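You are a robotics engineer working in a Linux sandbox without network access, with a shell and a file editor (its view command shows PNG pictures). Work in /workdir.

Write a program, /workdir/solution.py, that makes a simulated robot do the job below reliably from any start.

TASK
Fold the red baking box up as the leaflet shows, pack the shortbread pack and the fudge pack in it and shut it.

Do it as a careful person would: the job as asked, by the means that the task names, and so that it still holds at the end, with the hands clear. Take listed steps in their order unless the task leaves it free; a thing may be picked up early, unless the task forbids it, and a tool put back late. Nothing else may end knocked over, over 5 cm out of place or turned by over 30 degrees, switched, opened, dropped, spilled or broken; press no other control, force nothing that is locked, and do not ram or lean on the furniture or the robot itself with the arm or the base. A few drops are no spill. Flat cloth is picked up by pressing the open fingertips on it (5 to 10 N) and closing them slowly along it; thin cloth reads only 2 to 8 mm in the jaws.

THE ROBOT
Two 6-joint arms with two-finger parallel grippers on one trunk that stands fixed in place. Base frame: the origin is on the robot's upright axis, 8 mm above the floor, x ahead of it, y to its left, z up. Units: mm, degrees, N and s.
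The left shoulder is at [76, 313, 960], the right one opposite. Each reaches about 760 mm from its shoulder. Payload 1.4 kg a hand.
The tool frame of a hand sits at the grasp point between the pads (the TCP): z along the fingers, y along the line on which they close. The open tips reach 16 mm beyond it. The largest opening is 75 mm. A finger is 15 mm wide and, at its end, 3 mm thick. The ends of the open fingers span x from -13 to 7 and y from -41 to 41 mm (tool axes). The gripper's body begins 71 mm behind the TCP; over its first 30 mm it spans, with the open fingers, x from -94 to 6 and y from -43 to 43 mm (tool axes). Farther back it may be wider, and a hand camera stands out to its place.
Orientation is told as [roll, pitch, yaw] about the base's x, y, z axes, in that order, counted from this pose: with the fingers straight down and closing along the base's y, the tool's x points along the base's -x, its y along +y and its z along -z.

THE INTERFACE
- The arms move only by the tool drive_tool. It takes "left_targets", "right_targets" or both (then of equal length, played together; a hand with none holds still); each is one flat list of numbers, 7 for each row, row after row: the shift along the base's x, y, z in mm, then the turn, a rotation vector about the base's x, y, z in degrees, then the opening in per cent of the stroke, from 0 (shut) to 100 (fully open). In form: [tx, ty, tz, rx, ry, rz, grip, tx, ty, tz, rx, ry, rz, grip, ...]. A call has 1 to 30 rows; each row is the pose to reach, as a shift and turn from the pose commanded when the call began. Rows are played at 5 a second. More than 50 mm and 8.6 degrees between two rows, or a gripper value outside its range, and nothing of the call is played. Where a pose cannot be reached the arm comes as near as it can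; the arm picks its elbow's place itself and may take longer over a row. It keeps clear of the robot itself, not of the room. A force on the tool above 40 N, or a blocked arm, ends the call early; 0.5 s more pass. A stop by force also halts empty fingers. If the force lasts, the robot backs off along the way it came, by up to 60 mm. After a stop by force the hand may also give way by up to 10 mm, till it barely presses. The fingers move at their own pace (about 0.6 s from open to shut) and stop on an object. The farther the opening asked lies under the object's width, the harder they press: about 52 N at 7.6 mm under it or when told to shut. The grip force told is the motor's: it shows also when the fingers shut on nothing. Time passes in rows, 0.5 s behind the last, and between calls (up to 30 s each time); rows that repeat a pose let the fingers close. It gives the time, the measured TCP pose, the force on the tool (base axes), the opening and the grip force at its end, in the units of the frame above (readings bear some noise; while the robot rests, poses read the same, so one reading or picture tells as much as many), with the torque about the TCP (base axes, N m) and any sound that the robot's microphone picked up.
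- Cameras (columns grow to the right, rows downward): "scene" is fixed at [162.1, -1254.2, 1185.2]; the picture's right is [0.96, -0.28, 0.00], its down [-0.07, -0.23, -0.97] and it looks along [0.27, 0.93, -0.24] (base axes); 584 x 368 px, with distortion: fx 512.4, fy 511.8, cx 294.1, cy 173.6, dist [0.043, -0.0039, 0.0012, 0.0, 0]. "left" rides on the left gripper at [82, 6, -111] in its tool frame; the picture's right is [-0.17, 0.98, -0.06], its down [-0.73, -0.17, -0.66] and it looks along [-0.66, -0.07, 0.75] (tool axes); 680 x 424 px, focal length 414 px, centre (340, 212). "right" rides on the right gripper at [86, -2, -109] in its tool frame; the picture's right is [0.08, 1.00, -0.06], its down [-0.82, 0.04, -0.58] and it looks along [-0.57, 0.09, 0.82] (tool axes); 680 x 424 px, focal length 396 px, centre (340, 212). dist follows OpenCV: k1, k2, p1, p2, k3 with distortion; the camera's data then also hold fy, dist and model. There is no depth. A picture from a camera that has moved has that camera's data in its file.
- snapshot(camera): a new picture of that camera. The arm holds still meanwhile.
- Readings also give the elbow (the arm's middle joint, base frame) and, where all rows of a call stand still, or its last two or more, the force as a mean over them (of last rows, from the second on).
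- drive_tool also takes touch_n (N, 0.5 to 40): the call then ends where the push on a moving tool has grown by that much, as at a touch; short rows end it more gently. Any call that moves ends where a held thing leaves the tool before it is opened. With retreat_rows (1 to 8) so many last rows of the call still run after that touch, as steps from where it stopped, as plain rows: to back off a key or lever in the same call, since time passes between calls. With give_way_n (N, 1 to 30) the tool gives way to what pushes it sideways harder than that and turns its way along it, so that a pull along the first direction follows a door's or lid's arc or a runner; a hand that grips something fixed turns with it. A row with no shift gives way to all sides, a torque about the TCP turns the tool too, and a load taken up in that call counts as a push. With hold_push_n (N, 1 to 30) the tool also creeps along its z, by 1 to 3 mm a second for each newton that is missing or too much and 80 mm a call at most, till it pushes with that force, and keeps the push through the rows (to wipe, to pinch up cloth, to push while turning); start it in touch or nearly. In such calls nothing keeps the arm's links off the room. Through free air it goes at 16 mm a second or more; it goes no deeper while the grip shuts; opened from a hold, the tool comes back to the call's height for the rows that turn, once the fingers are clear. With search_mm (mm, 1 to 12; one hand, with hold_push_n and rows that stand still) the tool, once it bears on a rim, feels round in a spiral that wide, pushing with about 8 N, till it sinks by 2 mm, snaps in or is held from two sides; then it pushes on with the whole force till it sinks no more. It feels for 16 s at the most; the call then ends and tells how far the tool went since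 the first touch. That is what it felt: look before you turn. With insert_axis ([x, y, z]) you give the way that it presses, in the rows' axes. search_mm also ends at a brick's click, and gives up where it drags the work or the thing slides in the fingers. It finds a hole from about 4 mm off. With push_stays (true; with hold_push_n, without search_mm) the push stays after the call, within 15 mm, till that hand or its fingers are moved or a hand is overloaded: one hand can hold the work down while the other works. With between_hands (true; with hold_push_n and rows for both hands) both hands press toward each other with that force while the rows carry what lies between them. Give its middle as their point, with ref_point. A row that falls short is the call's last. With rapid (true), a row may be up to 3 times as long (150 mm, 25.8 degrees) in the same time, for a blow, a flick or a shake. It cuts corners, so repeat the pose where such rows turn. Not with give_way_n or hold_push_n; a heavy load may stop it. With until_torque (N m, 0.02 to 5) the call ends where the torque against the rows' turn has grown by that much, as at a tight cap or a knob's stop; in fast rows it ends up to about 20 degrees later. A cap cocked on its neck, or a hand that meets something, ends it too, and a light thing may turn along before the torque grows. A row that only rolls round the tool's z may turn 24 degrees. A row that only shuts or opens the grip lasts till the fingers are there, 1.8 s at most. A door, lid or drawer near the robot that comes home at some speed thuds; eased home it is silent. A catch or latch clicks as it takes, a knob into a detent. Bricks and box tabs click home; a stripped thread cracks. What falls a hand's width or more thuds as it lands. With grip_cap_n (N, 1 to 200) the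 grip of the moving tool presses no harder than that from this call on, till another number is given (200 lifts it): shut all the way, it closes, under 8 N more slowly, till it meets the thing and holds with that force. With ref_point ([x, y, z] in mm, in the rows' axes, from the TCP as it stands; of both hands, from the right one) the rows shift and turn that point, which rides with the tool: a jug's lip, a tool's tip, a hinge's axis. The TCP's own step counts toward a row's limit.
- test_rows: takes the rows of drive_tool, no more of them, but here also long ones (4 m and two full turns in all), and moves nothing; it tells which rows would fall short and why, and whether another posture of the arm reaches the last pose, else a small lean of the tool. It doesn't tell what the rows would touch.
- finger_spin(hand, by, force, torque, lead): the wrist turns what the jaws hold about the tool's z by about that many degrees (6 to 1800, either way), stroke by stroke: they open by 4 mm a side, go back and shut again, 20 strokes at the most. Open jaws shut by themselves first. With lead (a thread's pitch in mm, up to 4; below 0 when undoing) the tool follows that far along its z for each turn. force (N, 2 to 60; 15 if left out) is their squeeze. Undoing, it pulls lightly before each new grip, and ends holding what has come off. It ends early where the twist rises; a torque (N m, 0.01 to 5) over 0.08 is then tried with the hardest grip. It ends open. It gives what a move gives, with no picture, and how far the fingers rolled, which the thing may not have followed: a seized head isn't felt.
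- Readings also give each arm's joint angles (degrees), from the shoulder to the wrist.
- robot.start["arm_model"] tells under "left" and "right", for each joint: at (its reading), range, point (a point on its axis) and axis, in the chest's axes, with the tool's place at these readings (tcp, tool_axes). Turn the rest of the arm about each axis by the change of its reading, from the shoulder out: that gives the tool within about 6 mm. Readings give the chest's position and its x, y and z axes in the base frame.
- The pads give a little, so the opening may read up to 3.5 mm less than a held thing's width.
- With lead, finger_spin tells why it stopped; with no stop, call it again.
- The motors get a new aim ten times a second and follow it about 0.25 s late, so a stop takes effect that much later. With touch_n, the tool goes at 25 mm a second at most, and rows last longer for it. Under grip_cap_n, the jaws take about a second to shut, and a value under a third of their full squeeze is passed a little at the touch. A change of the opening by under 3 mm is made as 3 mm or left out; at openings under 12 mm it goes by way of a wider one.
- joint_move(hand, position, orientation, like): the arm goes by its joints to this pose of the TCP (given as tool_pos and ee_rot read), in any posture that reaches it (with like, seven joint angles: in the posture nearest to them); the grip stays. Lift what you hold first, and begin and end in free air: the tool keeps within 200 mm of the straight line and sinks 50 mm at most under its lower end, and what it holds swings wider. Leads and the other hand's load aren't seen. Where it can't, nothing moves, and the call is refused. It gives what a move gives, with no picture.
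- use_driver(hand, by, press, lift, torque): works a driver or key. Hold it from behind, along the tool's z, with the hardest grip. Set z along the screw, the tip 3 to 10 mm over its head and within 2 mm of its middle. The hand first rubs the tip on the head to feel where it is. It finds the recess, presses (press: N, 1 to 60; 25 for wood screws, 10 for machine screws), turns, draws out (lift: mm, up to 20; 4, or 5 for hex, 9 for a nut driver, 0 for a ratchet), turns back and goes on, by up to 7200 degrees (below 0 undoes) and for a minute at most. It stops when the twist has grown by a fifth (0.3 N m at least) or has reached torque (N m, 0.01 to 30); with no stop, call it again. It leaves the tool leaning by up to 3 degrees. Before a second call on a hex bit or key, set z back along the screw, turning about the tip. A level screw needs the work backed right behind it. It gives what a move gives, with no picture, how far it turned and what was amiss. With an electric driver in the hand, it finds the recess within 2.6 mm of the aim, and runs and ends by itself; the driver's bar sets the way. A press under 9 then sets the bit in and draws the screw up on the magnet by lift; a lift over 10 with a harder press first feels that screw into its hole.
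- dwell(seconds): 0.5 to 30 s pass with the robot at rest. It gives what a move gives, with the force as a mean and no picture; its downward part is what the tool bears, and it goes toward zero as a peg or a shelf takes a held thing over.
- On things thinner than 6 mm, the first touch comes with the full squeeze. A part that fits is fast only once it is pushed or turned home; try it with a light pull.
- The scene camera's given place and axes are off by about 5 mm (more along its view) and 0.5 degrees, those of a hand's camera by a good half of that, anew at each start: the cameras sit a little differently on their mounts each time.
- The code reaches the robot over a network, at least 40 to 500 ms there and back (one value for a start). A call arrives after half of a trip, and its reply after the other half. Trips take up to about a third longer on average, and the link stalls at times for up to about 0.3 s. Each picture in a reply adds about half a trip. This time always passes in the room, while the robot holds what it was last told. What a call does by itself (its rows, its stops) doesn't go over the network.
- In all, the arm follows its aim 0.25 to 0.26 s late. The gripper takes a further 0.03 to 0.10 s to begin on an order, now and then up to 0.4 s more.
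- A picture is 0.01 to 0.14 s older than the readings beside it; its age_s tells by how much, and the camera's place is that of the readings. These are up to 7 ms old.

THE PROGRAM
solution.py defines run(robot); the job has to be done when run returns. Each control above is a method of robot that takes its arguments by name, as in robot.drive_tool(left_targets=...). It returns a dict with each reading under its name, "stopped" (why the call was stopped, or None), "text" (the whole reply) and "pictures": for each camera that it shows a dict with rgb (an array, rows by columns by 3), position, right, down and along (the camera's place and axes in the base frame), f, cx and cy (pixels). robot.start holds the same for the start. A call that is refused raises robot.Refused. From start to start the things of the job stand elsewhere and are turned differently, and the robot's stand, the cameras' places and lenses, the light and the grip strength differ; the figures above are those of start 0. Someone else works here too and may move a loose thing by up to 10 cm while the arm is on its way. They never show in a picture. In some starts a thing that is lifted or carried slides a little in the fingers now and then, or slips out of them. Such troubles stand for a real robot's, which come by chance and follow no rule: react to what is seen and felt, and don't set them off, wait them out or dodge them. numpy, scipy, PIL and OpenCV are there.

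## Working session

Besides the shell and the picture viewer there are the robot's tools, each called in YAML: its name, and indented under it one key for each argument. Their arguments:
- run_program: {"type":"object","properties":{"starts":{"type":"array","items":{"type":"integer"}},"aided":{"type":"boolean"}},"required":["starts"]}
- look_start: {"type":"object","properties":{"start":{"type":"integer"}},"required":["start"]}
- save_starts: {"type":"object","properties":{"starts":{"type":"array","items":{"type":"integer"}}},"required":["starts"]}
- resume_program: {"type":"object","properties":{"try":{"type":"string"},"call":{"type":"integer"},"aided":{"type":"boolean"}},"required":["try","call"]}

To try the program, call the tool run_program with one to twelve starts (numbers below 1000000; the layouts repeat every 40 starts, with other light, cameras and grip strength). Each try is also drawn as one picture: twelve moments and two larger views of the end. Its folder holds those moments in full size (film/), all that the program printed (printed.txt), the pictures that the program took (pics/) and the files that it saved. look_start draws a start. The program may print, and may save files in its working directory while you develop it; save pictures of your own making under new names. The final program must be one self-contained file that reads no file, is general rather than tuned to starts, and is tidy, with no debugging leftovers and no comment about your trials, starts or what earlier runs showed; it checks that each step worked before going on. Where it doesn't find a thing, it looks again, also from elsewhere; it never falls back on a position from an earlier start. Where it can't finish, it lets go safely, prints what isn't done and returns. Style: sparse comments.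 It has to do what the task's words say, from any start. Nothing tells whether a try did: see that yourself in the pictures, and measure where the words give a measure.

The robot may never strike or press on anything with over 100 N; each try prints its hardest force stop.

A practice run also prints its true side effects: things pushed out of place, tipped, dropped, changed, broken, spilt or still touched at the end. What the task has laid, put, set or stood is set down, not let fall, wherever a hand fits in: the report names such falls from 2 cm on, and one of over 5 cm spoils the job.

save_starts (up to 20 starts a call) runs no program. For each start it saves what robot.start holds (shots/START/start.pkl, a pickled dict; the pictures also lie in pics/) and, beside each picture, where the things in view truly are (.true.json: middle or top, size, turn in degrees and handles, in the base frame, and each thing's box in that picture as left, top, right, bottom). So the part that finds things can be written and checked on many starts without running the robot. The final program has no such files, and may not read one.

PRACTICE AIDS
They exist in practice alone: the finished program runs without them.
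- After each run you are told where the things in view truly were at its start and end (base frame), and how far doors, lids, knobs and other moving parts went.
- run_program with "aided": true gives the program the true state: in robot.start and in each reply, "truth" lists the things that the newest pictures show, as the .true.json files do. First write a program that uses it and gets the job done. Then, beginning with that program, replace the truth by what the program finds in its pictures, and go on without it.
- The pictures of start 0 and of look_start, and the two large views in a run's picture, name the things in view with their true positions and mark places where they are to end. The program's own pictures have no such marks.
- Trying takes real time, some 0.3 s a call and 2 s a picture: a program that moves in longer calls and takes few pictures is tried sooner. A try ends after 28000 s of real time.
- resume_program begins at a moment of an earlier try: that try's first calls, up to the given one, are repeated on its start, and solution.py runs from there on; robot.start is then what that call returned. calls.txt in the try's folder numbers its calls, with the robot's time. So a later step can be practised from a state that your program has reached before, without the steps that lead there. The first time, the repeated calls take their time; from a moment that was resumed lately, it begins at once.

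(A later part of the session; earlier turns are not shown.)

```bash
cd /workdir && cat src/e_arms.py src/d_track.py src/f_room.py
```

```text
# ---------------------------------------------------------------- moving the arms

STIFFNESS = np.radians([75., 80, 80, 10, 10, 10])
FRICTION = np.array([.25, .75, .55, .45, .35, .4])
STROKE = 75.
UNCAPPED = 200


class Unfinished(Exception):
    pass


class Blocked(Unfinished):
    pass


class Aim:
    """A true hand pose, given by a fingertip (finger +1 or -1) or the point between them, and the force it exerts there."""

    def __init__(self, point, R, width, finger=0, force=(0, 0, 0), tighter=0.):
        self.point, self.R, self.width, self.finger, self.tighter = np.array(point, float), R, width, finger, tighter
        self.force = np.array(force, float)
        self.tip = self.point - R[:, 1] * finger * width / 2

    def but(self, shift=(0, 0, 0), **changes):
        return Aim(**{'point': self.point + shift, 'R': self.R, 'width': self.width, 'finger': self.finger,
                      'force': self.force, 'tighter': self.tighter, **changes})

    def toward(self, other, f):
        def mix(a, b):
            return a + (b - a) * f
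        return Aim(mix(self.point, other.point), rot(f * rotvec(other.R @ self.R.T)) @ self.R,
                   mix(self.width, other.width), mix(self.finger, other.finger), mix(self.force, other.force), mix(self.tighter, other.tighter))


class Arm:
    def __init__(self, hand, tracker, readings):
        self.hand, self.tracker = hand, tracker
        self.read(readings)
        self.order, self.grip = self.q.copy(), self.width
        self.lead, self.extra = np.zeros(6), np.zeros(6)
        self.aim, self.halted = None, False

    def halt(self):
        """Takes the joint order from the motors' torques, after a call that was cut short."""
        p, _, axes, points = forward(self.hand, self.q)
        self.order = self.q - (np.cross(axes, p - points) @ self.wrench[:3] / 1000 + axes @ self.wrench[3:]) / STIFFNESS
        self.lead, self.extra, self.aim, self.halted = np.zeros(6), np.zeros(6), None, True

    def read(self, readings):
        self.p, self.R = np.array(readings[self.hand + '_tool_pos'], float), from_rpy(readings[self.hand + '_ee_rot'])
        self.q, self.posture = inverse(self.hand, self.p, self.R)[0], list(readings[self.hand + '_joint angles'])
        self.wrench = np.r_[readings[self.hand + '_contact_force'], readings[self.hand + '_wrist_torque']]
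        self.width, self.squeeze = readings[self.hand + '_width'], readings[self.hand + '_grasp_force']

    @property
    def load(self):
        """The torques that the surroundings put on the joints, told by how far these give."""
        return STIFFNESS * (self.q + self.lead - self.order)

    def now(self, finger=0):
        tip, R, _ = self.tracker.true_pose(self.hand, self.q, self.load)
        return Aim(tip + R[:, 1] * finger * self.width / 2, R, self.width, finger)

    def levers(self, q, aim):
        p, R, axes, points = forward(self.hand, q)
        return np.cross(axes, p + R @ TIP + aim.point - aim.tip - points) / 1000

    def force(self, finger=0):
        """The force that the fingertip exerts."""
        doubt = STIFFNESS * FRICTION
        return np.linalg.lstsq(self.levers(self.q, self.now(finger)) / doubt[:, None], -self.load / doubt, rcond=None)[0]

    def give(self, q, aim):
        bending = self.tracker.x[ERRORS[self.hand]][6:12]
        return self.levers(q, aim) @ aim.force * (1 / STIFFNESS + bending)

    def orders(self, aims):
        """Joint orders that make up for the joints' softness and friction along these aims."""
        q, rows = self.tracker.joints_for(self.hand, self.now().tip, self.now().R)[0], []
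        for aim in aims:
            before, q = q, self.tracker.joints_for(self.hand, aim.tip, aim.R)[0]
            self.lead = np.clip(self.lead + 15 * (q - before), -FRICTION, FRICTION)
            rows.append((q + self.give(q, aim) + self.lead + self.extra, aim.width - aim.tighter))
        self.aim = aims[-1]
        return rows


class Rig:
    """The robot, moved and seen in true coordinates."""

    def __init__(self, robot):
        self.robot, self.tracker = robot, Tracker()
        self.arms = {hand: Arm(hand, self.tracker, robot.start) for hand in HANDS}
        self.mount = dict.fromkeys(HANDS, np.zeros(3))
        self.clicks = 0

    def view(self, name, pic=None):
        cam = Camera(pic or self.robot.snapshot(camera=name)['pictures'][name])
        if name == 'scene':
            return View(name, cam)
        arm = self.arms[name]
        cam.eye = cam.eye + arm.R @ self.mount[name]
        self.tracker.moved(name, arm.q)
        return View(name, cam, arm.q, arm.load)

    def play(self, orders, **options):
        """Plays rows of (joint order, opening) for one hand or both; False if a squeezed thing slipped out."""
        rows = {hand: [(self.arms[hand].order, self.arms[hand].grip)] for hand in orders}
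        for step in zip(*orders.values()):
            step = [(np.clip(q, LOW + .5, HIGH - .5), width) for q, width in step]
            poses = [(forward(hand, rows[hand][-1][0]), forward(hand, q)) for hand, (q, _) in zip(orders, step)]
            n = int(max(max(np.linalg.norm(b[0] - a[0]) / 46, np.linalg.norm(rotvec(b[1] @ a[1].T)) / 7.6) for a, b in poses)) + 1
            for hand, (q, width) in zip(orders, step):
                before = rows[hand][-1][0]
                rows[hand] += [(before + (q - before) * (k + 1) / n, width) for k in range(n)]
        done, count = 1, len(rows[hand])
        while done < count:
            begin = {hand: forward(hand, self.arms[hand].order) for hand in orders}
            targets, turned, first = {hand + '_targets': [] for hand in orders}, 0, done
            while done < min(count, first + 30) and turned < 80:
                for hand, (p0, R0, _, _) in begin.items():
                    arm = self.arms[hand]
                    arm.order, arm.grip = rows[hand][done]
                    p, R, _, _ = forward(hand, arm.order)
                    turn = rotvec(R @ R0.T)
                    turned = max(turned, np.linalg.norm(turn))
                    targets[hand + '_targets'] += map(float, (*(p - p0), *turn, np.clip(100 * arm.grip / STROKE, 0, 100)))
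                done += 1
            reply = self.heard(self.robot.drive_tool(**targets, **options))
            if reply['stopped'] or any('out of reach' in key for key in reply):
                waiting = {hand: arm.aim for hand, arm in self.arms.items() if hand not in orders and arm.aim}
                for hand in HANDS if reply['stopped'] else orders:
                    self.arms[hand].halt()
                if 'left the tool' not in str(reply['stopped']):
                    raise Blocked(reply['stopped'] or 'a pose is out of reach')
                for hand, aim in waiting.items():
                    self.move(hand, aim)
                return False
        return True

    def realign(self, hand):
        """After a halt the commanded pose is known only roughly; an absolute move in free air sets it anew."""
        arm = self.arms[hand]
        arm.order, arm.halted = np.clip(arm.q, LOW + 2, HIGH - 2), False
        p, R, _, _ = forward(hand, arm.order)
        try:
            self.heard(self.robot.joint_move(hand=hand, position=p.tolist(), orientation=to_rpy(R).tolist(), like=arm.posture))
        except self.robot.Refused:
            arm.halt()

    def heard(self, reply):
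        for arm in self.arms.values():
            arm.read(reply)
        self.clicks += str(reply.get('heard')).count('click')
        return reply

    def move(self, hand, *aims, step=12., **options):
        """Straight lines through the aims, step mm a row."""
        arm = self.arms[hand]
        path = [arm.aim or arm.now().but(width=arm.grip)]
        if options.get('grip_cap_n') == UNCAPPED:
            path = [path[0].but(width=arm.width, tighter=0)]
        for aim in aims:
            last = path[-1]
            n = int(max(np.linalg.norm(aim.tip - last.tip) / step, np.linalg.norm(rotvec(aim.R @ last.R.T)) / min(7.5, step),
                        np.linalg.norm(aim.force - last.force) / 6)) + 1
            path += [last.toward(aim, (k + 1) / n) for k in range(n)]
        return self.play({hand: arm.orders(path[1:])}, **options)

    def close_on(self, hand, aim, cap):
        for rows in (6, 3, 3):
            self.move(hand, *[aim] * rows, grip_cap_n=cap)
            if self.arms[hand].squeeze > 3:
                return

    def settle(self, hand, tolerance=1., tries=3, limit=4.):
        """Corrects the order till the hand is at its aim, with at most limit newtons more."""
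        arm = self.arms[hand]
        for _ in range(tries):
            aim = arm.aim or arm.now()
            now = arm.now(aim.finger)
            if np.linalg.norm(now.point - aim.point) < tolerance:
                return
            q, at = (self.tracker.joints_for(hand, pose.tip, pose.R)[0] for pose in (aim, now))
            lead = np.clip(arm.lead + 15 * (q - at), -FRICTION, FRICTION)
            bound = FRICTION + limit * np.linalg.norm(arm.levers(q, aim), axis=1) / STIFFNESS
            arm.extra = np.clip(arm.order + q - at + lead - arm.lead - (q + arm.give(q, aim) + lead), -bound, bound)
            self.play({hand: arm.orders([aim])})

    def feel(self, hand, finger, height):
        arm = self.arms[hand]
        self.tracker.moved(hand, arm.q)
        self.tracker.touch(hand, arm.q, arm.load, arm.now(finger).point, height)

    def travel(self, aims, step=32.):
        """Takes one hand or both straight through free air, turning the way that the joints allow."""
        starts = {hand: self.arms[hand].now() for hand in aims}
        joints = {hand: [self.tracker.joints_for(hand, pose.tip, pose.R)[0] for pose in (starts[hand], aim)] for hand, aim in aims.items()}
        n = 1 + int(max(max(np.linalg.norm(aims[hand].tip - starts[hand].tip), 4.5 * np.linalg.norm(b - a)) for hand, (a, b) in joints.items()) / step)
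        orders = {}
        for hand, (a, b) in joints.items():
            self.arms[hand].extra = np.zeros(6)
            start, aim = starts[hand], aims[hand]
            path = [aim.but(point=start.tip + f * (aim.tip - start.tip), finger=0, R=self.tracker.true_pose(hand, a + f * (b - a))[1])
                    for f in np.linspace(.6 / n, 1 - .3 / n, n)]
            orders[hand] = self.arms[hand].orders(path + [aim])
        return self.play(orders)


# ---------------------------------------------------------------- what is where

TIP = np.array([.6, 0, 16])
PLACE, TILT, YAW = np.arange(3), np.arange(3, 5), 5
ANGLE = {name: 6 + i for i, name in enumerate(CREASES)}
ERRORS = {'scene': np.arange(20, 26), 'left': np.arange(26, 53), 'right': np.arange(53, 80)}
# Of an arm: joint offsets, bending per N m, turn and shift of its foot, turn of its camera, the local rest.
ARM_MEAN = np.r_[np.zeros(6), .03, .03, .05, .55, .85, .5, 0, -.8, 0, np.zeros(12)]
ARM_SPREAD = np.r_[.8, 1, .8, 3.5, 2, 2.5, .01, .03, .04, .3, .4, .3, .3, .4, .3, 12, 5, 3, .35, .35, .35, .15, .15, .15, .8, .8, .8]


def weight_torques(hand, q):
    _, R, axes, at = forward(hand, q)
    masses = ((1, 1.3, (at[1] + at[2]) / 2), (2, .9, (at[2] + at[3]) / 2), (3, .45, at[4] + axes[4] * 50 * SIDE[hand]),
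              (4, .35, at[4] + R[:, 2] * 10), (5, .75, at[4] + R[:, 2] * 75))
    return np.array([sum(np.cross(c - at[j], -.00981 * m * Z) @ axes[j] for link, m, c in masses if link >= j) for j in range(6)])


def twist(axes, points, pivot):
    """Turn and shift at the pivot for a degree about each axis."""
    return np.vstack([axes.T, np.radians(np.cross(axes, pivot - points)).T])


class Tracker:
    """A Kalman filter over the box's pose, its creases and the errors of the arms and cameras."""

    def __init__(self):
        self.x = np.r_[np.zeros(26), ARM_MEAN, ARM_MEAN]
        self.P = np.diag(np.r_[20, 20, 12, .1, .1, 4, np.full(14, .3), .5, .5, .5, 6, 6, 6, ARM_SPREAD, ARM_SPREAD] ** 2)
        self.posture = {}

    @property
    def box(self):
        return Box(self.x[PLACE], rot([*self.x[TILT], 0]) @ spin(2, self.x[YAW]), {name: self.x[i] for name, i in ANGLE.items()})

    def doubt(self, index):
        return np.sqrt(self.P[index, index])

    def expect(self, name, angle, spread):
        i = ANGLE[name]
        self.P[i] = self.P[:, i] = 0
        self.x[i], self.P[i, i] = angle, spread ** 2

    def unsettle(self, shift, turn, creases=0.):
        for i, spread in ((0, shift), (1, shift), (YAW, turn), *((i, creases * (abs(self.x[i]) > 5) + .1) for i in ANGLE.values())):
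            self.P[i, i] += spread ** 2

    def true_pose(self, hand, q, load=0.):
        """Where the point between the fingertips truly is at these readings, and how that depends on the arm's errors."""
        e, foot = self.x[ERRORS[hand]], shoulder(hand)
        torque = weight_torques(hand, q) + load
        p, R, axes, points = forward(hand, q + e[:6] + e[6:12] * torque)
        tip = p + R @ TIP
        joints = twist(axes, points, tip)
        slope = np.hstack([joints, joints * torque, twist(np.eye(3), foot, tip), np.eye(6)[:, 3:], twist(R.T, tip, tip), np.eye(6)])
        return rot(e[12:15]) @ (tip - foot) + foot + e[15:18] + e[24:], rot(e[12:15] + e[21:24]) @ R, slope

    def joints_for(self, hand, tip, R):
        """The readings at which the unloaded hand truly has this pose, and their margin."""
        e, foot = self.x[ERRORS[hand]], shoulder(hand)
        R = rot(-e[12:15] - e[21:24]) @ R
        q, margin = inverse(hand, rot(-e[12:15]) @ (tip - foot - e[15:18] - e[24:]) + foot - R @ TIP, R)
        read = q - e[:6]
        read = read - e[6:12] * weight_torques(hand, read)
        return read, min(np.minimum(read - LOW, HIGH - read).min(), margin if q[2] < LOW[2] else np.inf)

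    def camera(self, view):
        if view.name == 'scene':
            error = self.x[ERRORS['scene']]
            return view.cam.corrected(error, view.cam.eye), view.cam.eye, np.eye(6)
        p, R, _, _ = forward(view.name, view.q)
        tip, true_R, slope = self.true_pose(view.name, view.q, view.load)
        turn = rotvec(true_R @ rot(self.x[ERRORS[view.name]][18:21]) @ R.T)
        return view.cam.corrected(np.r_[turn, tip - p - R @ TIP], p + R @ TIP), tip, slope

    def moved(self, hand, q):
        """The local part of an arm's error fades as the arm leaves the posture in which it was seen."""
        keep = np.exp(-np.linalg.norm(q - self.posture.get(hand, q)) / 40)
        local = ERRORS[hand][21:]
        self.x[local] *= keep
        self.P[local] *= keep
        self.P[:, local] *= keep
        self.P[local, local] += (1.02 - keep ** 2) * ARM_SPREAD[21:] ** 2
        self.posture[hand] = q

    def touch(self, hand, q, load, point, height):
        """Takes in that this point of the hand lies at a height above the base."""
        box, (tip, _, slope) = self.box, self.true_pose(hand, q, load)
        row = np.zeros(len(self.x))
        row[ERRORS[hand]] = np.r_[np.radians(np.cross(point - tip, Z)), Z] @ slope
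        row[:6] = -np.r_[Z, np.radians(np.cross(point - box.origin, Z))]
        miss, spread = height - (point - box.origin) @ box.R[:, 2], row @ self.P @ row + .5
        if miss ** 2 < 12 * spread + 4:
            gain = self.P @ row / spread
            self.x, self.P = self.x + gain * miss, self.P - np.outer(gain, gain) * spread

    def edge_equations(self, view, reach, guess=None):
        """How the edges in the view move with the state, and how far off they are found, or lie on a guessed box."""
        box = self.box
        cam, pivot, slope = self.camera(view)
        index, points, uv, n = view.rims(cam, guess or box)
        pull = np.stack([((cam.project(points + e) - uv) * n).sum(1) * 10 for e in .1 * np.eye(3)], 1)
        A = np.zeros((len(index), len(self.x)))
        A[:, :6] = np.hstack([pull, np.radians(np.cross(points - (guess or box).origin, pull))])
        A[:, ERRORS[view.name]] = -np.hstack([np.radians(np.cross(points - pivot, pull)), pull]) @ slope
        if guess:
            return A, A[:, :6] @ [*(guess.origin - box.origin), 0, 0, wrap(guess.yaw - box.yaw)], np.ones(len(index), bool)
        for k, name in enumerate(CREASES):
            middle, _, axis = box.crease(name)
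            A[:, ANGLE[name]] = HANGS[EDGE_PANEL[index], k] * np.radians(np.cross(points - middle, pull) @ axis)
        return (A, *view.search(uv, n, reach))

    def fit(self, view, guess=None):
        """Fits the box's edges to a picture; gives how many were found, how many were expected, and the surprise."""
        prior, trust = self.x.copy(), np.linalg.inv(self.P)
        for reach in (20, 28, 20) * bool(guess) + (14, 10, 7, 5, 4, 3, 3):
            A, miss, found = self.edge_equations(view, reach / (2 if view.name == 'scene' and reach > 6 else 1), guess)
            scale = max(.6, reach / 5)
            weight = found / (1 + (not guess) * (miss / scale) ** 2) / (2.5 * scale) ** 2
            information = trust + A.T @ (A * weight[:, None])
            self.x, guess = self.x + np.linalg.solve(information, A.T @ (weight * miss) + trust @ (prior - self.x)), None
        self.P = np.linalg.inv(information)
        return (found & (abs(miss) < 1.5)).sum(), len(miss), (self.x - prior) @ trust @ (self.x - prior)

    def match(self, views, reach, turns, inertia=0.):
        """The box at the place within reach, and the turn, at which it covers the most red and the least else."""
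        box, step, half = self.box, 4., 420
        shifts = level_grid(0, reach, step)
        score = -inertia * np.hypot(np.linalg.norm(shifts, axis=2), 3 * turns[:, None, None])
        for view in views:
            cam = self.camera(view)[0]
            red = np.prod(cam.top_view(view.card, level_grid(box.origin, half + reach, step)), 0)
            score += [correlate(red, box.placed(*box.origin[:2], box.yaw + turn).shadow(cam.eye, half, step)) for turn in turns]
        k, i, j = np.unravel_index(score.argmax(), score.shape)
        return box.placed(*(box.origin + shifts[i, j])[:2], box.yaw + turns[k])

    def follow(self, view):
        """Takes in a picture, in which the box may have moved; gives the count of its edges found, 0 if it does not fit."""
        x, P = self.x, self.P
        guess = self.match([view], 128, np.arange(-24, 25, 3), .5)
        best = (0, 0, x, P)
        for start, slack in ((None, 0), (guess, 0), (guess, 1)):
            self.x, self.P = x.copy(), P.copy()
            self.unsettle(40 * slack, 8 * slack)
            found, expected, surprise = self.fit(view, start)
            merit = found - .3 * (expected - found) - surprise / 2 - 15 * slack
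            if found > max(20, .5 * expected) and merit > best[0]:
                best = (merit, found, self.x, self.P)
        _, found, self.x, self.P = best
        return found

    def gauge(self, view, name, angles):
        """The one of these angles of a crease at which its panels fit the picture best."""
        box, cam = self.box, self.camera(view)[0]
        own = HANGS[EDGE_PANEL, CREASES.index(name)] & EDGE_CUT
        red = np.prod(cam.top_view(view.card, level_grid(box.origin, 420, 3.)), 0)

        def score(folds):
            trial = box.folded(folds)
            _, _, uv, n, ok = view.open_edges(cam, trial)
            return view.steps(uv[ok & own], n[ok & own]).sum() + (red * trial.shadow(cam.eye, 420, 3.)).sum() / 25
        splayed = {ear: 0 for ear in CREASES if PANELS[ear][0] == name and box.angle[ear] < -10}
        return max(({**ears, name: angle} for angle in angles for ears in [{}] + [splayed] * bool(splayed)), key=score)[name]


# ---------------------------------------------------------------- room for the hands

# Balls that fill a hand: place in tool axes from the fingertips, radius, and the finger that they ride on.
BALLS = np.array([(x, y, -91, 16, 0) for x in (-80, -56, -32, -8) for y in (-36, -12, 12, 36)]
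                 + [(-44, 0, -121, 32, 0), (-44, 0, -156, 32, 0), (-44, 0, -191, 38, 0), (90, 0, -134, 18, 0), (40, 0, -131, 10, 0)]
                 + [(x, s * y, z, r, s) for s in (1, -1) for x, y, z, r in (
                     (0, 1, -5, 5), (-5, 3, -18, 8), (-5, 4, -36, 10), (-22, 4, -36, 10), (-6, 8, -62, 13), (-35, 8, -58, 13), (-65, 10, -72, 13))])
RADII = np.r_[BALLS[:, 3], [38] * 4]


def hand_balls(hand, aim):
    q, _ = inverse(hand, aim.tip - aim.R @ TIP, aim.R)
    _, _, _, joints = forward(hand, q)
    forearm = np.linspace(joints[3], joints[2], 5)[:4]
    return np.vstack([(BALLS[:, :3] + np.outer(BALLS[:, 4], Y) * aim.width / 2) @ aim.R.T + aim.tip, forearm])


def gap_to_block(balls, middle, R, half):
    beyond = abs((balls - middle) @ R) - half
    return (np.linalg.norm(np.maximum(beyond, 0), axis=1) + np.minimum(beyond.max(1), 0) - RADII).min()


def gap_to_trunk(balls):
    return min(gap_to_block(balls, [0, 0, 880], np.eye(3), [145, 420, 40]), gap_to_block(balls, [0, 0, 700], np.eye(3), [70, 70, 900]))


def gap_between(balls, others):
    return (np.linalg.norm(balls[:, None] - others, axis=2) - RADII[:, None] - RADII).min()
```

```bash
cd /workdir && cat src/i_packs.py; cat dev/hx.py; cat dev/mk.sh dev/o.sh dev/tr.sh dev/ed.py
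```

```text
# ---------------------------------------------------------------- making room, and handling the packs

PACK_GRIP = 10.
PACK_POINTS = level_grid(0, (66, 22), 22).reshape(-1, 3) * [1, 1.2, 0]
BLANK_AREA = np.array([[-135, -195], [135, 353]])
WORK_AREAS = np.array([[[-160, -325], [160, 390]], [[-65, 390], [65, 480]]])
FOLDED_AREA = np.array([[-92, -95], [92, 340]])
GRASPS = sorted(((max(lean / 10, -lean / 4) + (roll / 6) ** 2 + (shift / 12) ** 2, lean, roll, shift) for lean in (-18, -9, 0, 10, 20, 28, 35)
                 for roll in range(-15, 16, 5) for shift in (-30, -15, 0, 15, 30)))


def gap_to_area(points, box, *areas):
    flat = ((points - box.origin) @ box.R)[:, :2]
    return min(np.linalg.norm(flat - np.clip(flat, *area), axis=1).min() for area in areas)


def box_path(box, goal, n):
    return [box.placed(*(box.origin + f * (goal.origin - box.origin))[:2], box.yaw + f * wrap(goal.yaw - box.yaw)) for f in np.linspace(0, 1, n)]


class Pack:
    """A lying pack, by the middle of its top."""

    def __init__(self, place, yaw):
        self.place, self.yaw = place, yaw
        self.points = place + PACK_POINTS @ spin(2, yaw).T

    def gap_to(self, other):
        return np.linalg.norm(self.points[:, None] - other.points, axis=2).min()

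    def grasp(self, way, lean, roll, shift):
        blade = way * spin(2, self.yaw) @ X
        return Aim(self.place + shift * blade + (5 * abs(sin(lean)) + 32 * abs(sin(roll)) - 16.5) * Z, rot(roll * blade) @ tool(blade, lean), STROKE)


class Packer(Worker):
    def __init__(self, robot):
        super().__init__(robot)
        self.packs, self.table, self.goal = {}, None, None

    def survey(self):
        """Finds the blank, the table's edge and the packs, and chooses where to fold."""
        pictures, tracker = self.robot.start['pictures'], self.tracker
        for hand, arm in self.arms.items():
            self.mount[hand] = mount_error(pictures[hand], arm.p, arm.R, arm.width)[0]
        views = [self.view(name, pictures[name]) for name in ('scene', *HANDS)]
        found = find_blank(tracker, views)
        for k, more in enumerate(self.look_round()):
            views += more
            if found:
                tracker.unsettle(1, .5)
                for view in more:
                    tracker.follow(view)
            found = found or find_blank(tracker, views)
            if found and k > 2:
                break
        else:
            raise Unfinished('the blank is not to be seen')
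        for kind in PACKS:
            self.spot(kind, views)
        table = self.table = Table(tracker, views)
        way = np.sign(cos(tracker.box.yaw))
        self.away, (self.lid_hand, self.front_hand) = way * X, HANDS[::int(way)]
        borne = [table.crossing - way * y * sin(table.yaw) + margin for y, margin in ((-240, 15), (-80, 60), (60, 60), (340, 10))]
        self.goal = tracker.box.placed(np.clip(max(borne), 380, 412), -30 * way, 90 - 90 * way)

    def spot(self, kind, views, middle=(480, 0), reach=(320, 800)):
        level = np.array([*middle[:2], self.level + 2 * PACK_HALF[2]])
        likeness, place, yaw = max((find_pack(kind, view, self.tracker.camera(view)[0], level, reach) for view in views), key=lambda fit: fit[0])
        self.packs.pop(kind, None)
        if likeness > .58:
            self.packs[kind] = Pack(place, yaw)
        return kind in self.packs

    def locate(self, kind):
        if kind not in self.packs and not any(self.spot(kind, views + [self.view('scene')]) for views in self.look_round(2)):
            raise Unfinished(f'the {kind} pack is not to be seen')
        return self.packs[kind]

    def best_grasp(self, pack, walls=None, hands=HANDS, limit=np.inf):
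        """The hand and the most upright grasp that reach a pack, clear of a box whose walls stand."""
        for cost, *form in GRASPS:
            options = []
            for hand in hands:
                for way in (1, -1) * bool(cost <= limit and np.linalg.norm((pack.place - shoulder(hand))[:2]) < 740):
                    aim = pack.grasp(way, *form)
                    room = self.room(hand, aim)
                    if room > 0 and walls and gap_to_area(pack.points, walls, FOLDED_AREA) > 0:
                        room = min(room, gap_to_block(hand_balls(hand, aim), walls.at(0, 122, 25), walls.R, [90, 217, 25]) - 8)
                    if room > 0 and self.room(hand, aim.but(shift=65 * Z)) > 0:
                        options.append((room, hand, (way, *form)))
            if options:
                return max(options)[1:]
        return None

    def reaching(self, hand, point, force=(0, 0, 0)):
        """An aim for the shut fingers that leans as far as the distance demands."""
        out = (point - shoulder(hand)) * [1, 1, 0]
        return Aim(point, tool(unit(out), np.clip((np.linalg.norm(out) - 420) / 4.6, 0, 38 if point[2] < self.level + 16 else 48)), 0, force=force)

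    def draw_near(self, pack):
        """Slides a pack that no grasp reaches, by a light touch on its top."""
        hand = min(HANDS, key=lambda hand: np.linalg.norm(pack.place - shoulder(hand)))
        way = unit((shoulder(hand) + [360, 120 * SIDE[hand], 0] - pack.place) * [1, 1, 0])
        touch = max((pack.place + shift * spin(2, pack.yaw) @ X for shift in (-35, 35)), key=lambda point: point @ way)
        self.go(hand, self.reaching(hand, touch + 50 * Z))
        self.move(hand, self.reaching(hand, touch), self.reaching(hand, touch, -4 * Z), self.reaching(hand, touch + 70 * way, 2 * way - 4 * Z), step=6)

    def pick(self, kind):
        """Grips a pack where it is seen to lie; gives the hand and its grasp, or None."""
        walls = self.tracker.box if self.angle('front') > 45 else None
        pack = self.locate(kind)
        plan = self.best_grasp(pack, walls)
        hand = plan[0] if plan else min(HANDS, key=lambda hand: np.linalg.norm(pack.place - shoulder(hand)))
        self.rest(OTHER[hand])
        for _ in range(4):
            above = pack.grasp(*plan[1]) if plan else self.reaching(hand, pack.place + 70 * unit(shoulder(hand) - pack.place))
            self.go(hand, max((above.but(shift=75 * Z + back * above.R[:, 0], width=STROKE) for back in (35, 0)), key=lambda aim: self.room(hand, aim) > 0))
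            view = self.view(hand)
            self.tracker.unsettle(1, .5, 1)
            self.tracker.follow(view)
            if not self.spot(kind, [view], pack.place, 130):
                return None
            before, pack = pack, self.packs[kind]
            plan = self.best_grasp(pack, walls, [hand])
            if np.linalg.norm(pack.place - before.place) < 10:
                break
        if not plan:
            if not self.best_grasp(pack, walls):
                self.draw_near(pack)
            return None
        arm, aim = self.arms[hand], pack.grasp(*plan[1])
        if walls and gap_to_area(pack.points, walls, FOLDED_AREA) < 20:
            aim = aim.but(width=64)
        self.travel({hand: aim.but(shift=55 * Z)})
        self.move(hand, aim.but(shift=26 * Z))
        self.settle(hand, 2.5, 1)
        self.move(hand, aim, step=7)
        self.close_on(hand, aim.but(width=52, tighter=30), PACK_GRIP)
        if self.holds_pack(hand):
            return hand, plan[1]
        self.move(hand, arm.now().but(width=aim.width), grip_cap_n=UNCAPPED)
        return None

    def holds_pack(self, hand):
        return 42 < self.arms[hand].width < 60 and self.arms[hand].squeeze > 3

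    def carry(self, hand, aim, height):
        """Takes the held pack to that height above the aim; False if it is lost on the way."""
        self.withdraw(hand, height + 4)
        if self.holds_pack(hand):
            self.travel({hand: aim.but(shift=height * Z, width=52, tighter=30, force=Z)}, 24)
        return self.holds_pack(hand)

    def set_down(self, hand, aim):
        held = aim.but(width=52, tighter=30)
        for height, step in ((30, 10), (10, 7), (-3, 4)):
            if self.holds_pack(hand):
                self.move(hand, held.but(shift=height * Z), step=step)
        loose = self.arms[hand].now().but(width=62)
        self.move(hand, loose, loose, grip_cap_n=UNCAPPED)
        self.withdraw(hand)

    def parking_place(self, kind, hand, way, lean, shift):
        """The best free spot for a held pack, and the hand's aim there."""
        table, path = self.table, box_path(self.tracker.box, self.goal, 7)
        others, spots = [pack for name, pack in self.packs.items() if name != kind], []
        for place in level_grid([440, 420 * SIDE[hand], self.level + 20], (220, 220), 20).reshape(-1, 3):
            for turn in (0, 45, -45, 90, -90):
                pack = Pack(place, turn + 90 - 90 * way)
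                behind, along = table.place(pack.points).T
                if behind.min() > 8 and behind.max() < 380:
                    detour = 1000 * (gap_to_area(pack.points, self.goal, *WORK_AREAS) < 12) + 2 * max(abs(along.mean()) - 420, 0)
                    spots.append((detour + abs(np.linalg.norm((place - shoulder(hand))[:2]) - 380) + abs(place[1]) + abs(turn), pack))
        for _, pack in sorted(spots, key=lambda spot: spot[0]):
            aim = pack.grasp(way, lean, 0, shift)
            if (all(pack.gap_to(other) > 30 for other in others) and all(gap_to_area(pack.points, box, BLANK_AREA) > 25 for box in path)
                    and (abs(table.place(pack.place)[1]) < 425 or table.looks_bare(pack.points)) and self.room(hand, aim) > 0):
                return pack, aim
        raise Unfinished(f'there is no room for the {kind} pack')

    def clear_away(self, kind, sliding):
        """Sets a pack aside if it lies where the blank is to slide, where the hands are to work or where they could not get it later."""
        def attempt(_):
            pack = self.locate(kind)
            if sliding:
                free = all(gap_to_area(pack.points, box, BLANK_AREA) > 15 for box in box_path(self.tracker.box, self.goal, 7))
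            else:
                free = gap_to_area(pack.points, self.goal, *WORK_AREAS) > 0 and self.best_grasp(pack, self.goal, limit=4)
            if not free and (held := self.pick(kind)):
                hand, (way, lean, _, shift) = held
                pack, aim = self.parking_place(kind, hand, way, lean, shift)
                del self.packs[kind]
                if self.carry(hand, aim, 32 if self.angle('left side') + self.angle('right side') < 45 else 64):
                    self.set_down(hand, aim)
                    self.spot(kind, [self.view(hand)], pack.place, 60)
            return free
        self.insist(attempt, 8, f'the {kind} pack cannot be set aside')

    def slide(self, path, spots):
        """Presses on the box at these spots, one for each hand, and slides it along the path; the hand that goes less far presses less."""
        tracks = {hand: np.array([box.at(*spot, HALF_CARD) for box in path]) for hand, spot in spots.items()}
        ways = {hand: np.linalg.norm(track[-1] - track[0]) + 1 for hand, track in tracks.items()}
        presses = {hand: max(3., 14 * way / max(ways.values())) for hand, way in ways.items()}
        for hand, track in tracks.items():
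            self.move(hand, self.reaching(hand, track[0] + 12 * Z), step=20)
            self.move(hand, *(self.reaching(hand, track[0], -force * Z) for force in (0, 3, presses[hand])), step=5)
        orders = {}
        for hand, track in tracks.items():
            steps = np.diff(track, axis=0)
            pulls = steps / np.maximum(np.linalg.norm(steps, axis=1, keepdims=True), 12 / len(steps))
            stages = [(track[0], .4 * pulls[0]), (track[0], .8 * pulls[0]), *zip(track[1:], pulls)]
            orders[hand] = self.arms[hand].orders([self.reaching(hand, point + 7 * pull, presses[hand] * (.44 * pull - Z)) for point, pull in stages])
        self.play(orders)
        for hand in spots:
            if self.arms[hand].aim:
                self.settle(hand, 8, 1, 2)
        self.play({hand: self.arms[hand].orders([self.arms[hand].now().but(force=-share * press * Z) for share in (1, 1, .4, 0)])
                   for hand, press in presses.items()})
        self.tracker.x[[0, 1, YAW]] = *path[-1].origin[:2], path[-1].yaw
        self.tracker.unsettle(15, 5)

    def sliding_plan(self):
        """A path toward the goal, and the spots at which both hands, or else one, can press all along it."""
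        box = self.tracker.box
        across = (0, -55, 55, -105, 105) if self.angle('left side') + self.angle('right side') < 45 else (0,)

        def within_reach(hand, rows, path):
            spots = sorted(((x, y) for y in rows for x in across if panel_at(np.array([x, y])) >= 0), key=lambda spot: np.hypot(spot[0], spot[1] - rows[0]))
            return next((spot for spot in spots if all(self.table.place(pose.at(*spot))[0] > 25 and self.room(hand, self.reaching(hand, pose.at(*spot))) > 3
                                                       for pose in path[::4] + path[-1:])), None)
        path = box_path(box, self.goal, int((np.linalg.norm(self.goal.origin - box.origin) + 3 * abs(wrap(self.goal.yaw - box.yaw))) / 10) + 3)
        for part in (path, path[:len(path) // 2 + 1]):
            spots = {self.front_hand: within_reach(self.front_hand, (-20, -60) if len(across) == 1 else (-60, -115, 0), part),
                     self.lid_hand: within_reach(self.lid_hand, (250, 290, 210), part)}
            if all(spots.values()):
                return part, spots
        shift = self.goal.at(0, 70) - box.at(0, 70)
        shift += self.table.R @ X * max(0, 60 - self.table.place(box.at(0, 230) + shift)[0])
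        path = box_path(box, box.placed(*(box.origin + shift)[:2], box.yaw), int(np.linalg.norm(shift) / 10) + 3)
        for hand in sorted(HANDS, key=lambda hand: np.linalg.norm(box.at(0, 70) - shoulder(hand))):
            if spot := within_reach(hand, (60, 0, 170), path):
                return path, {hand: spot}
        raise Unfinished('the box lies out of reach')

    def in_place(self, shift, turn):
        box = self.tracker.box
        return np.linalg.norm((box.at(0, 70) - self.goal.at(0, 70))[:2] * [1, .6]) < shift and abs(wrap(box.yaw - self.goal.yaw)) < turn

    def arrange(self):
        """Slides the box to where both hands can work on it, with the packs out of the way."""
        def attempt(k):
            if self.in_place(12 + k, 3 + k / 3):
                return True
            for kind in PACKS:
                self.clear_away(kind, True)
            path, spots = self.sliding_plan()
            self.rest(*(hand for hand in HANDS if hand not in spots or self.arms[hand].p[1] * SIDE[hand] < 100 and k == 0))
            for hand in spots:
                self.withdraw(hand, 100)
            self.travel({hand: self.reaching(hand, path[0].at(*spot, 100)) for hand, spot in spots.items()})
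            if not any([self.look(hand) for hand in spots]):
                self.seek_box(next(iter(spots)))
            if max(np.linalg.norm(self.tracker.box.at(*spot) - path[0].at(*spot)) for spot in spots.values()) < 15:
                self.slide(box_path(self.tracker.box, path[-1], len(path)), spots)
                for hand in spots:
                    self.withdraw(hand, 100)
                if not any([self.look(hand) for hand in spots]):
                    self.seek_box(next(iter(spots)))
            return False
        self.insist(attempt, 10, 'the box cannot be slid into reach')
        for kind in PACKS:
            self.clear_away(kind, False)

    def pack_in(self, kind, y):
        """Lays a pack across the box, y from its middle."""
        def attempt(_):
            if not (held := self.pick(kind)):
                return False
            hand, (_, lean, _, shift) = held
            del self.packs[kind]

            def berth():
                return Pack(self.tracker.box.at(0, y, HALF_CARD + 20), self.tracker.box.yaw).grasp(self.away[0], lean, 0, shift)
            if not self.carry(hand, berth(), 66):
                return False
            if not self.look(hand):
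                self.seek_box(hand)
            if not self.carry(hand, berth(), 56):
                return False
            self.settle(hand, 2, 2)
            self.set_down(hand, berth())
            self.approach(hand, self.plane(-45, y, Y, 5)(0, 115, 0, STROKE, 0))
            if not self.spot(kind, [self.last_view], berth().point, 60):
                return False
            flat = (self.packs[kind].points - self.tracker.box.origin) @ self.tracker.box.R
            return abs(flat[:, 0]).max() < 77 and -72 < flat[:, 1].min() and flat[:, 1].max() < 88
        self.insist(attempt, 6, f'the {kind} pack cannot be laid in the box')


# ---- development harness
import pickle, builtins, os
np.set_printoptions(precision=1,suppress=True,linewidth=170)
def print(*a,**k):
    with open('out.txt','a') as f: builtins.print(*a,**k,file=f)
TRUE={'left side':'left side','right side':'right side','left front ear':'left front ear','right front ear':'right front ear','left back ear':'left back ear','right back ear':'right back ear','front wall':'front','wall top':'rim','inner wall':'inner','back wall':'back','lid':'lid','left lid wing':'left wing','right lid wing':'right wing','lid flap':'flap'}
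def short(n): return ''.join(w[0] for w in n.split()).upper() if ' ' in n else n
def fv(v,f='%.0f'): return '('+' '.join(f%x for x in v)+')'
class Spy:
    def __init__(s,r): s.r=r; s.start=r.start; s.Refused=r.Refused; s.T={}; s.calls=s.bangs=0; s.clock=0; s.note(r.start)
    def note(s,r):
        s.now={t['name'].replace('red baking box ','').replace('red baking ',''):t for t in r.get('truth') or []}; s.T.update(s.now); s.clock=r.get('clock',s.clock); s.last=r if 'clock' in r else getattr(s,'last',r)
        ex={k:v for k,v in r.items() if not k.startswith(('left_','right_','chest')) and k not in('text','clock','truth','pictures','taken','arm_model','stops so far') and 'joints allow' not in k and 'mean' not in k and v is not None}
        if ex and 'clock' in r and s.calls:
            import re
            print('!',s.calls,re.sub(r"hand out of reach, approached as far as the arm can|[{}'\"]|row \d+|the |; short.*",'',str(r.get('stopped') or ex))[:70]); trace('>>',r.get('stopped') or ex)
            s.bangs+=1
            if s.bangs>7: raise RuntimeError('too many stops')
        return r
    def __getattr__(s,k):
        def f(**a): s.calls+=1; return s.note(getattr(s.r,k)(**a))
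        return f
    def angles(s): return {TRUE[k]:t['now'] for k,t in s.now.items() if k in TRUE}
def trace(*a):
    with open('trace.txt','a') as f: builtins.print(*a,file=f)
def both(*a): print(*a); trace('>>',*a)
class DevJob(Folder):
    log=[]; wr=[]; shown={}; depth=0
    def view(s,name,pic=None):
        v=super().view(name,pic); p=dict(v.cam.pic); p['rgb']=cv2.imencode('.png',p['rgb'])[1]
        s.log.append(dict(name=name,pic=p,eye=v.cam.eye,q=v.q,load=v.load,x=s.tracker.x.copy(),P=s.tracker.P.copy(),truth=dict(s.robot.T),call=s.robot.calls,by=s.who(),arms={h:(a.q,a.load,a.width) for h,a in s.arms.items()})); return v
    def who(s):
        import traceback
        st=[f for f in traceback.extract_stack() if f.filename==DevJob.who.__code__.co_filename and f.lineno<trace.__code__.co_firstlineno and f.name not in('look','approach','go','attempt','insist','move','<listcomp>','<genexpr>')]
        return '%s:%d'%(st[-1].name,st[-1].lineno) if st else ''
    def off(s):
        t=s.robot.T.get('box'); b=s.tracker.box
        return np.r_[(b.R.T@(t['centre']-b.origin))[:3],(t['yaw']-b.yaw+90)%180-90] if t else np.zeros(4)
    def fresh(s,n): return s.robot.angles().get(n,np.nan)
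    def true(s,n): return {TRUE[k]:t['now'] for k,t in s.robot.T.items() if k in TRUE}.get(n,np.nan)
    def look(s,h,*creases):
        ok=super().look(h,*creases); e=s.log[-1]; e['post']=s.tracker.x.copy(); e['creases']=creases; e['ok']=ok
        bad=[n for n in CREASES if abs(s.angle(n)-s.fresh(n))>(5 if n in creases else 15)]
        (both if not ok or set(bad)&set(creases) else trace)(s.robot.calls,'look#%d'%(len(s.log)-1),h[0],e['by'],'' if ok else 'LOST',fv(s.off()),*['%s=%.0f/%.0f'%(short(n),s.angle(n),s.true(n)) for n in dict.fromkeys([*creases,*bad])])
        if CHEAT:
            for n in set(bad)&set(creases): s.tracker.expect(n,s.true(n),3)
        return ok
    def spot(s,kind,*a,**k):
        ok=super().spot(kind,*a,**k); t=s.robot.T.get(kind+' pack'); d=np.r_[(s.packs[kind].place-t['centre'])[:2],(s.packs[kind].yaw-t['yaw']+90)%180-90] if ok and t else np.zeros(3)
        (both if not ok or abs(d).max()>25 else trace)(s.robot.calls,'spot#%d'%(len(s.log)-1),kind,s.who(),fv(d) if ok else 'NONE',fv(t['centre']) if t else ''); return ok
    def play(s,orders,**k):
        try: return super().play(orders,**k)
        finally:
            for h in orders: s.show(h,s.who())
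    def show(s,h,tag=''):
        a=s.arms[h]; b=s.tracker.box; f=a.aim.finger if a.aim else 0; n=a.now(f); out=''
        for k,v in s.robot.angles().items():
            if abs(v-s.shown.get(k,0))>.9: out+=' %s=%.0f'%(short(k),v); s.shown[k]=v
        s.wr.append((h,a.q,a.order,a.wrench))
        d=s.off()
        if abs(d-s.shown.get('d',0)).max()>=1.5: out+=' dB'+fv(d); s.shown['d']=d
        trace(s.robot.calls,tag,h[0],fv(b.R.T@(n.point-b.origin)),'e'+fv(b.R.T@(n.point-a.aim.point)) if a.aim else '','r'+fv(b.R.T@rvec_(n.R@a.aim.R.T)) if a.aim else '','F'+fv(b.R.T@a.force(f)),'|%.0f w%.0f/%.0f'%(np.linalg.norm(s.robot.last[h+'_contact_force']),a.width,a.squeeze),out)
    def keep(s,step):
        d={k:v for k,v in s.__dict__.items() if k not in('robot','last_view')}; d['shown']=s.shown; d['step']=step; d['calls']=s.robot.calls; d['T']=s.robot.T
        pickle.dump(dump(d),open('state_%s_%d.pkl'%(step,s.robot.calls),'wb'))
    def restore(s):
        import base64,zlib
        D=[undump(pickle.loads(zlib.decompress(base64.b64decode(b))),{}) for b in BLOBS]
        s.__dict__.update(min(D,key=lambda d:sum(np.linalg.norm(d['arms'][h].p-s.arms[h].p) for h in HANDS))); s.robot.calls=s.calls; s.robot.T={**s.T,**s.robot.T}
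        for a in s.arms.values(): a.tracker=s.tracker
        if s.table: Table.looks_bare=lambda *a:True
def report(name,after):
    f=getattr(Folder,name)
    def g(s,*a,**k):
        c=s.robot.calls; r=f(s,*a,**k); both(c,name,after(s,r,*a)); return r
    setattr(DevJob,name,g)
def ang(s,*n): return ' '.join('%s=%.0f'%(short(k),s.true(k)) for k in n)
report('pinch',lambda s,r,h,n,k,*a:'%d%s'%(k,'+' if r else '-')+ang(s,n))
report('bend',lambda s,r,h,n,*a:ang(s,n)); report('turn_ear',lambda s,r,h,n:ang(s,n))
for n_ in('raise_front','roll_in','seat'): report(n_,lambda s,r,*a:ang(s,'front','rim','inner')+' c%d'%s.clicks)
for n_ in('fold_back','lift_lid','swing_lid','tuck'): report(n_,lambda s,r,*a:ang(s,'back','lid','flap'))
report('slide',lambda s,r,path,spots:'%s%s'%(fv([*(path[-1].origin-path[0].origin)[:2],wrap(path[-1].yaw-path[0].yaw)]),fv(s.off()[[0,1,3]])))
report('pick',lambda s,r,k:'%s %s'%(k,r)); report('draw_near',lambda s,r,k:'')
report('survey',lambda s,r:'edge %.0f %.0f box %s off%s'%(s.table.crossing,s.table.yaw,fv([*s.tracker.box.origin,s.tracker.box.yaw]),fv(s.off())))
def inbox(s,k):
    t,b=s.robot.T.get(k+' pack'),s.robot.T.get('box')
    return fv([*(np.array(t['centre'])-b['centre'])@s.tracker.box.R,(t['yaw']-b['yaw'])%180]) if t else ''
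report('pack_in',lambda s,r,k,x:inbox(s,k))
STEPS=['survey','arrange','fold_sides','fold_ears','fold_front','fold_back','fold_wings','pack','shut','let_go']
def run(robot):
    g=DevJob(Spy(robot)); g.step='survey'
    if BLOBS and robot.start.get('clock',0)>0: g.restore()
    try:
        for step in STEPS[STEPS.index(g.step):]:
            g.keep(step)
            if step==STOP: break
            getattr(g,step)()
        both('END t=%.0f calls=%d pics=%d'%(g.robot.clock,g.robot.calls,len(g.log)))
    except (Unfinished,robot.Refused) as e: both('FAILED',g.robot.calls,step,e)
    except Exception:
        import traceback; both(traceback.format_exc()[-60 if g.robot.bangs>7 else -400:])
    finally: pickle.dump(g.log,open('log.pkl','wb')); pickle.dump(g.wr,open('wr.pkl','wb'))
rvec_=rotvec
def dump(o):
    if isinstance(o,np.ndarray): return ('@nd',o.tolist())
    if isinstance(o,np.generic): return o.item()
    if isinstance(o,dict): return {k:dump(v) for k,v in o.items()}
    if isinstance(o,(list,tuple)): return type(o)(dump(v) for v in o)
    if hasattr(o,'__dict__'): return ('@obj',type(o).__name__,dump({k:v for k,v in o.__dict__.items() if not(k=='tracker' and type(o).__name__=='Arm') and k!='looks'}))
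    return o
def undump(o,m):
    if isinstance(o,tuple) and o and isinstance(o[0],str):
        if o[0]=='@nd': return np.array(o[1])
        if o[0]=='@obj': x=object.__new__(globals()[o[1]]); x.__dict__.update(undump(o[2],m)); return x
    if isinstance(o,dict): return {k:undump(v,m) for k,v in o.items()}
    if isinstance(o,(list,tuple)): return type(o)(undump(v,m) for v in o)
    return o
def frame(z,y):
    z=unit(z); y=unit(y-z*(y@z)); return np.column_stack([np.cross(y,z),y,z])
#!/bin/bash
# usage: mk.sh STOP CHEAT [state files]
cd /workdir; cat src/*.py dev/hx.py > solution.py
python3 - "$@" >> solution.py <<'P'
import sys,zlib,base64
print("STOP=%r\nCHEAT=%s\nBLOBS=%r"%(sys.argv[1],sys.argv[2],[base64.b64encode(zlib.compress(open(f,'rb').read())).decode() for f in sys.argv[3:]]))
P
#!/bin/bash
# o.sh N: out.txt of the last N runs, without the routine lines
date +%d_%T
for d in $(ls -d /workdir/runs/* | tail -${1:-1}); do echo "== $(basename $d)"; cut -c1-${2:-110} $d/out.txt | grep -Ev "turn_ear ...=(8[6-9]|9[0-4])|raise_front front=8[4-9]|roll_in front=90 rim=(7[6-9]|8.)|heard: click, click|seat front=89 rim=(89|90) .*c2|pack_in \(-?[0-4] (-2[5-9]|-3[0-3]|3[6-9]|4[0-3]) 1[12] |pick .*\)$" | sed -E 's/^[0-9]+ (pinch|bend) //; s/  +/ /g; s/-0\b/0/g' | tr '\n' '|' | sed 's/|  */|/g'; echo; done
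#!/bin/bash
# tr.sh RUN from to [exclude regex]
awk -v a=$2 -v b=$3 '$1!=">>" && $1>=a && $1<=b' /workdir/runs/$1/trace.txt | grep -Ev "${4:-zzzz}" | sed 's/-0\b/0/g; s/ r(0 0 0)//; s/ F(0 0 0)//; s/  */ /g; s/:[0-9]*\([0-9][0-9]\) /:\1 /' | cut -c1-170
import glob
def sub(old,new,count=1):
    hits=[f for f in sorted(glob.glob('/workdir/src/*.py'))+['/workdir/dev/hx.py'] if old in open(f).read()]
    assert len(hits)==1,(hits,old[:80])
    s=open(hits[0]).read(); assert count==0 or s.count(old)==count,(s.count(old),old[:80])
    open(hits[0],'w').write(s.replace(old,new))
def redef(new):
    """replace the method/function with the same name as the first def in new"""
    import re
    m=re.match(r'\n*( *)def (\w+)\(',new); ind,name=m.groups(); new=new.strip('\n')+'\n'
    hits=[f for f in sorted(glob.glob('/workdir/src/*.py')) if re.search(r'^%sdef %s\('%(ind,name),open(f).read(),re.M)]
    assert len(hits)==1,(hits,name)
    L=open(hits[0]).read().split('\n'); idx=[i for i,l in enumerate(L) if l.startswith('%sdef %s('%(ind,name))]; assert len(idx)==1,name
    i=idx[0]; j=i+1
    while j<len(L) and (not L[j].strip() or L[j].startswith(ind+' ')): j+=1
    while not L[j-1].strip(): j-=1
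    open(hits[0],'w').write('\n'.join(L[:i]+new.rstrip('\n').split('\n')+L[j:]))
def drop(name,ind='    '):
    redef('%sdef %s():\n%s    @@'%(ind,name,ind)); sub('%sdef %s():\n%s    @@\n\n'%(ind,name,ind)+'\n'*(not ind),'')
```

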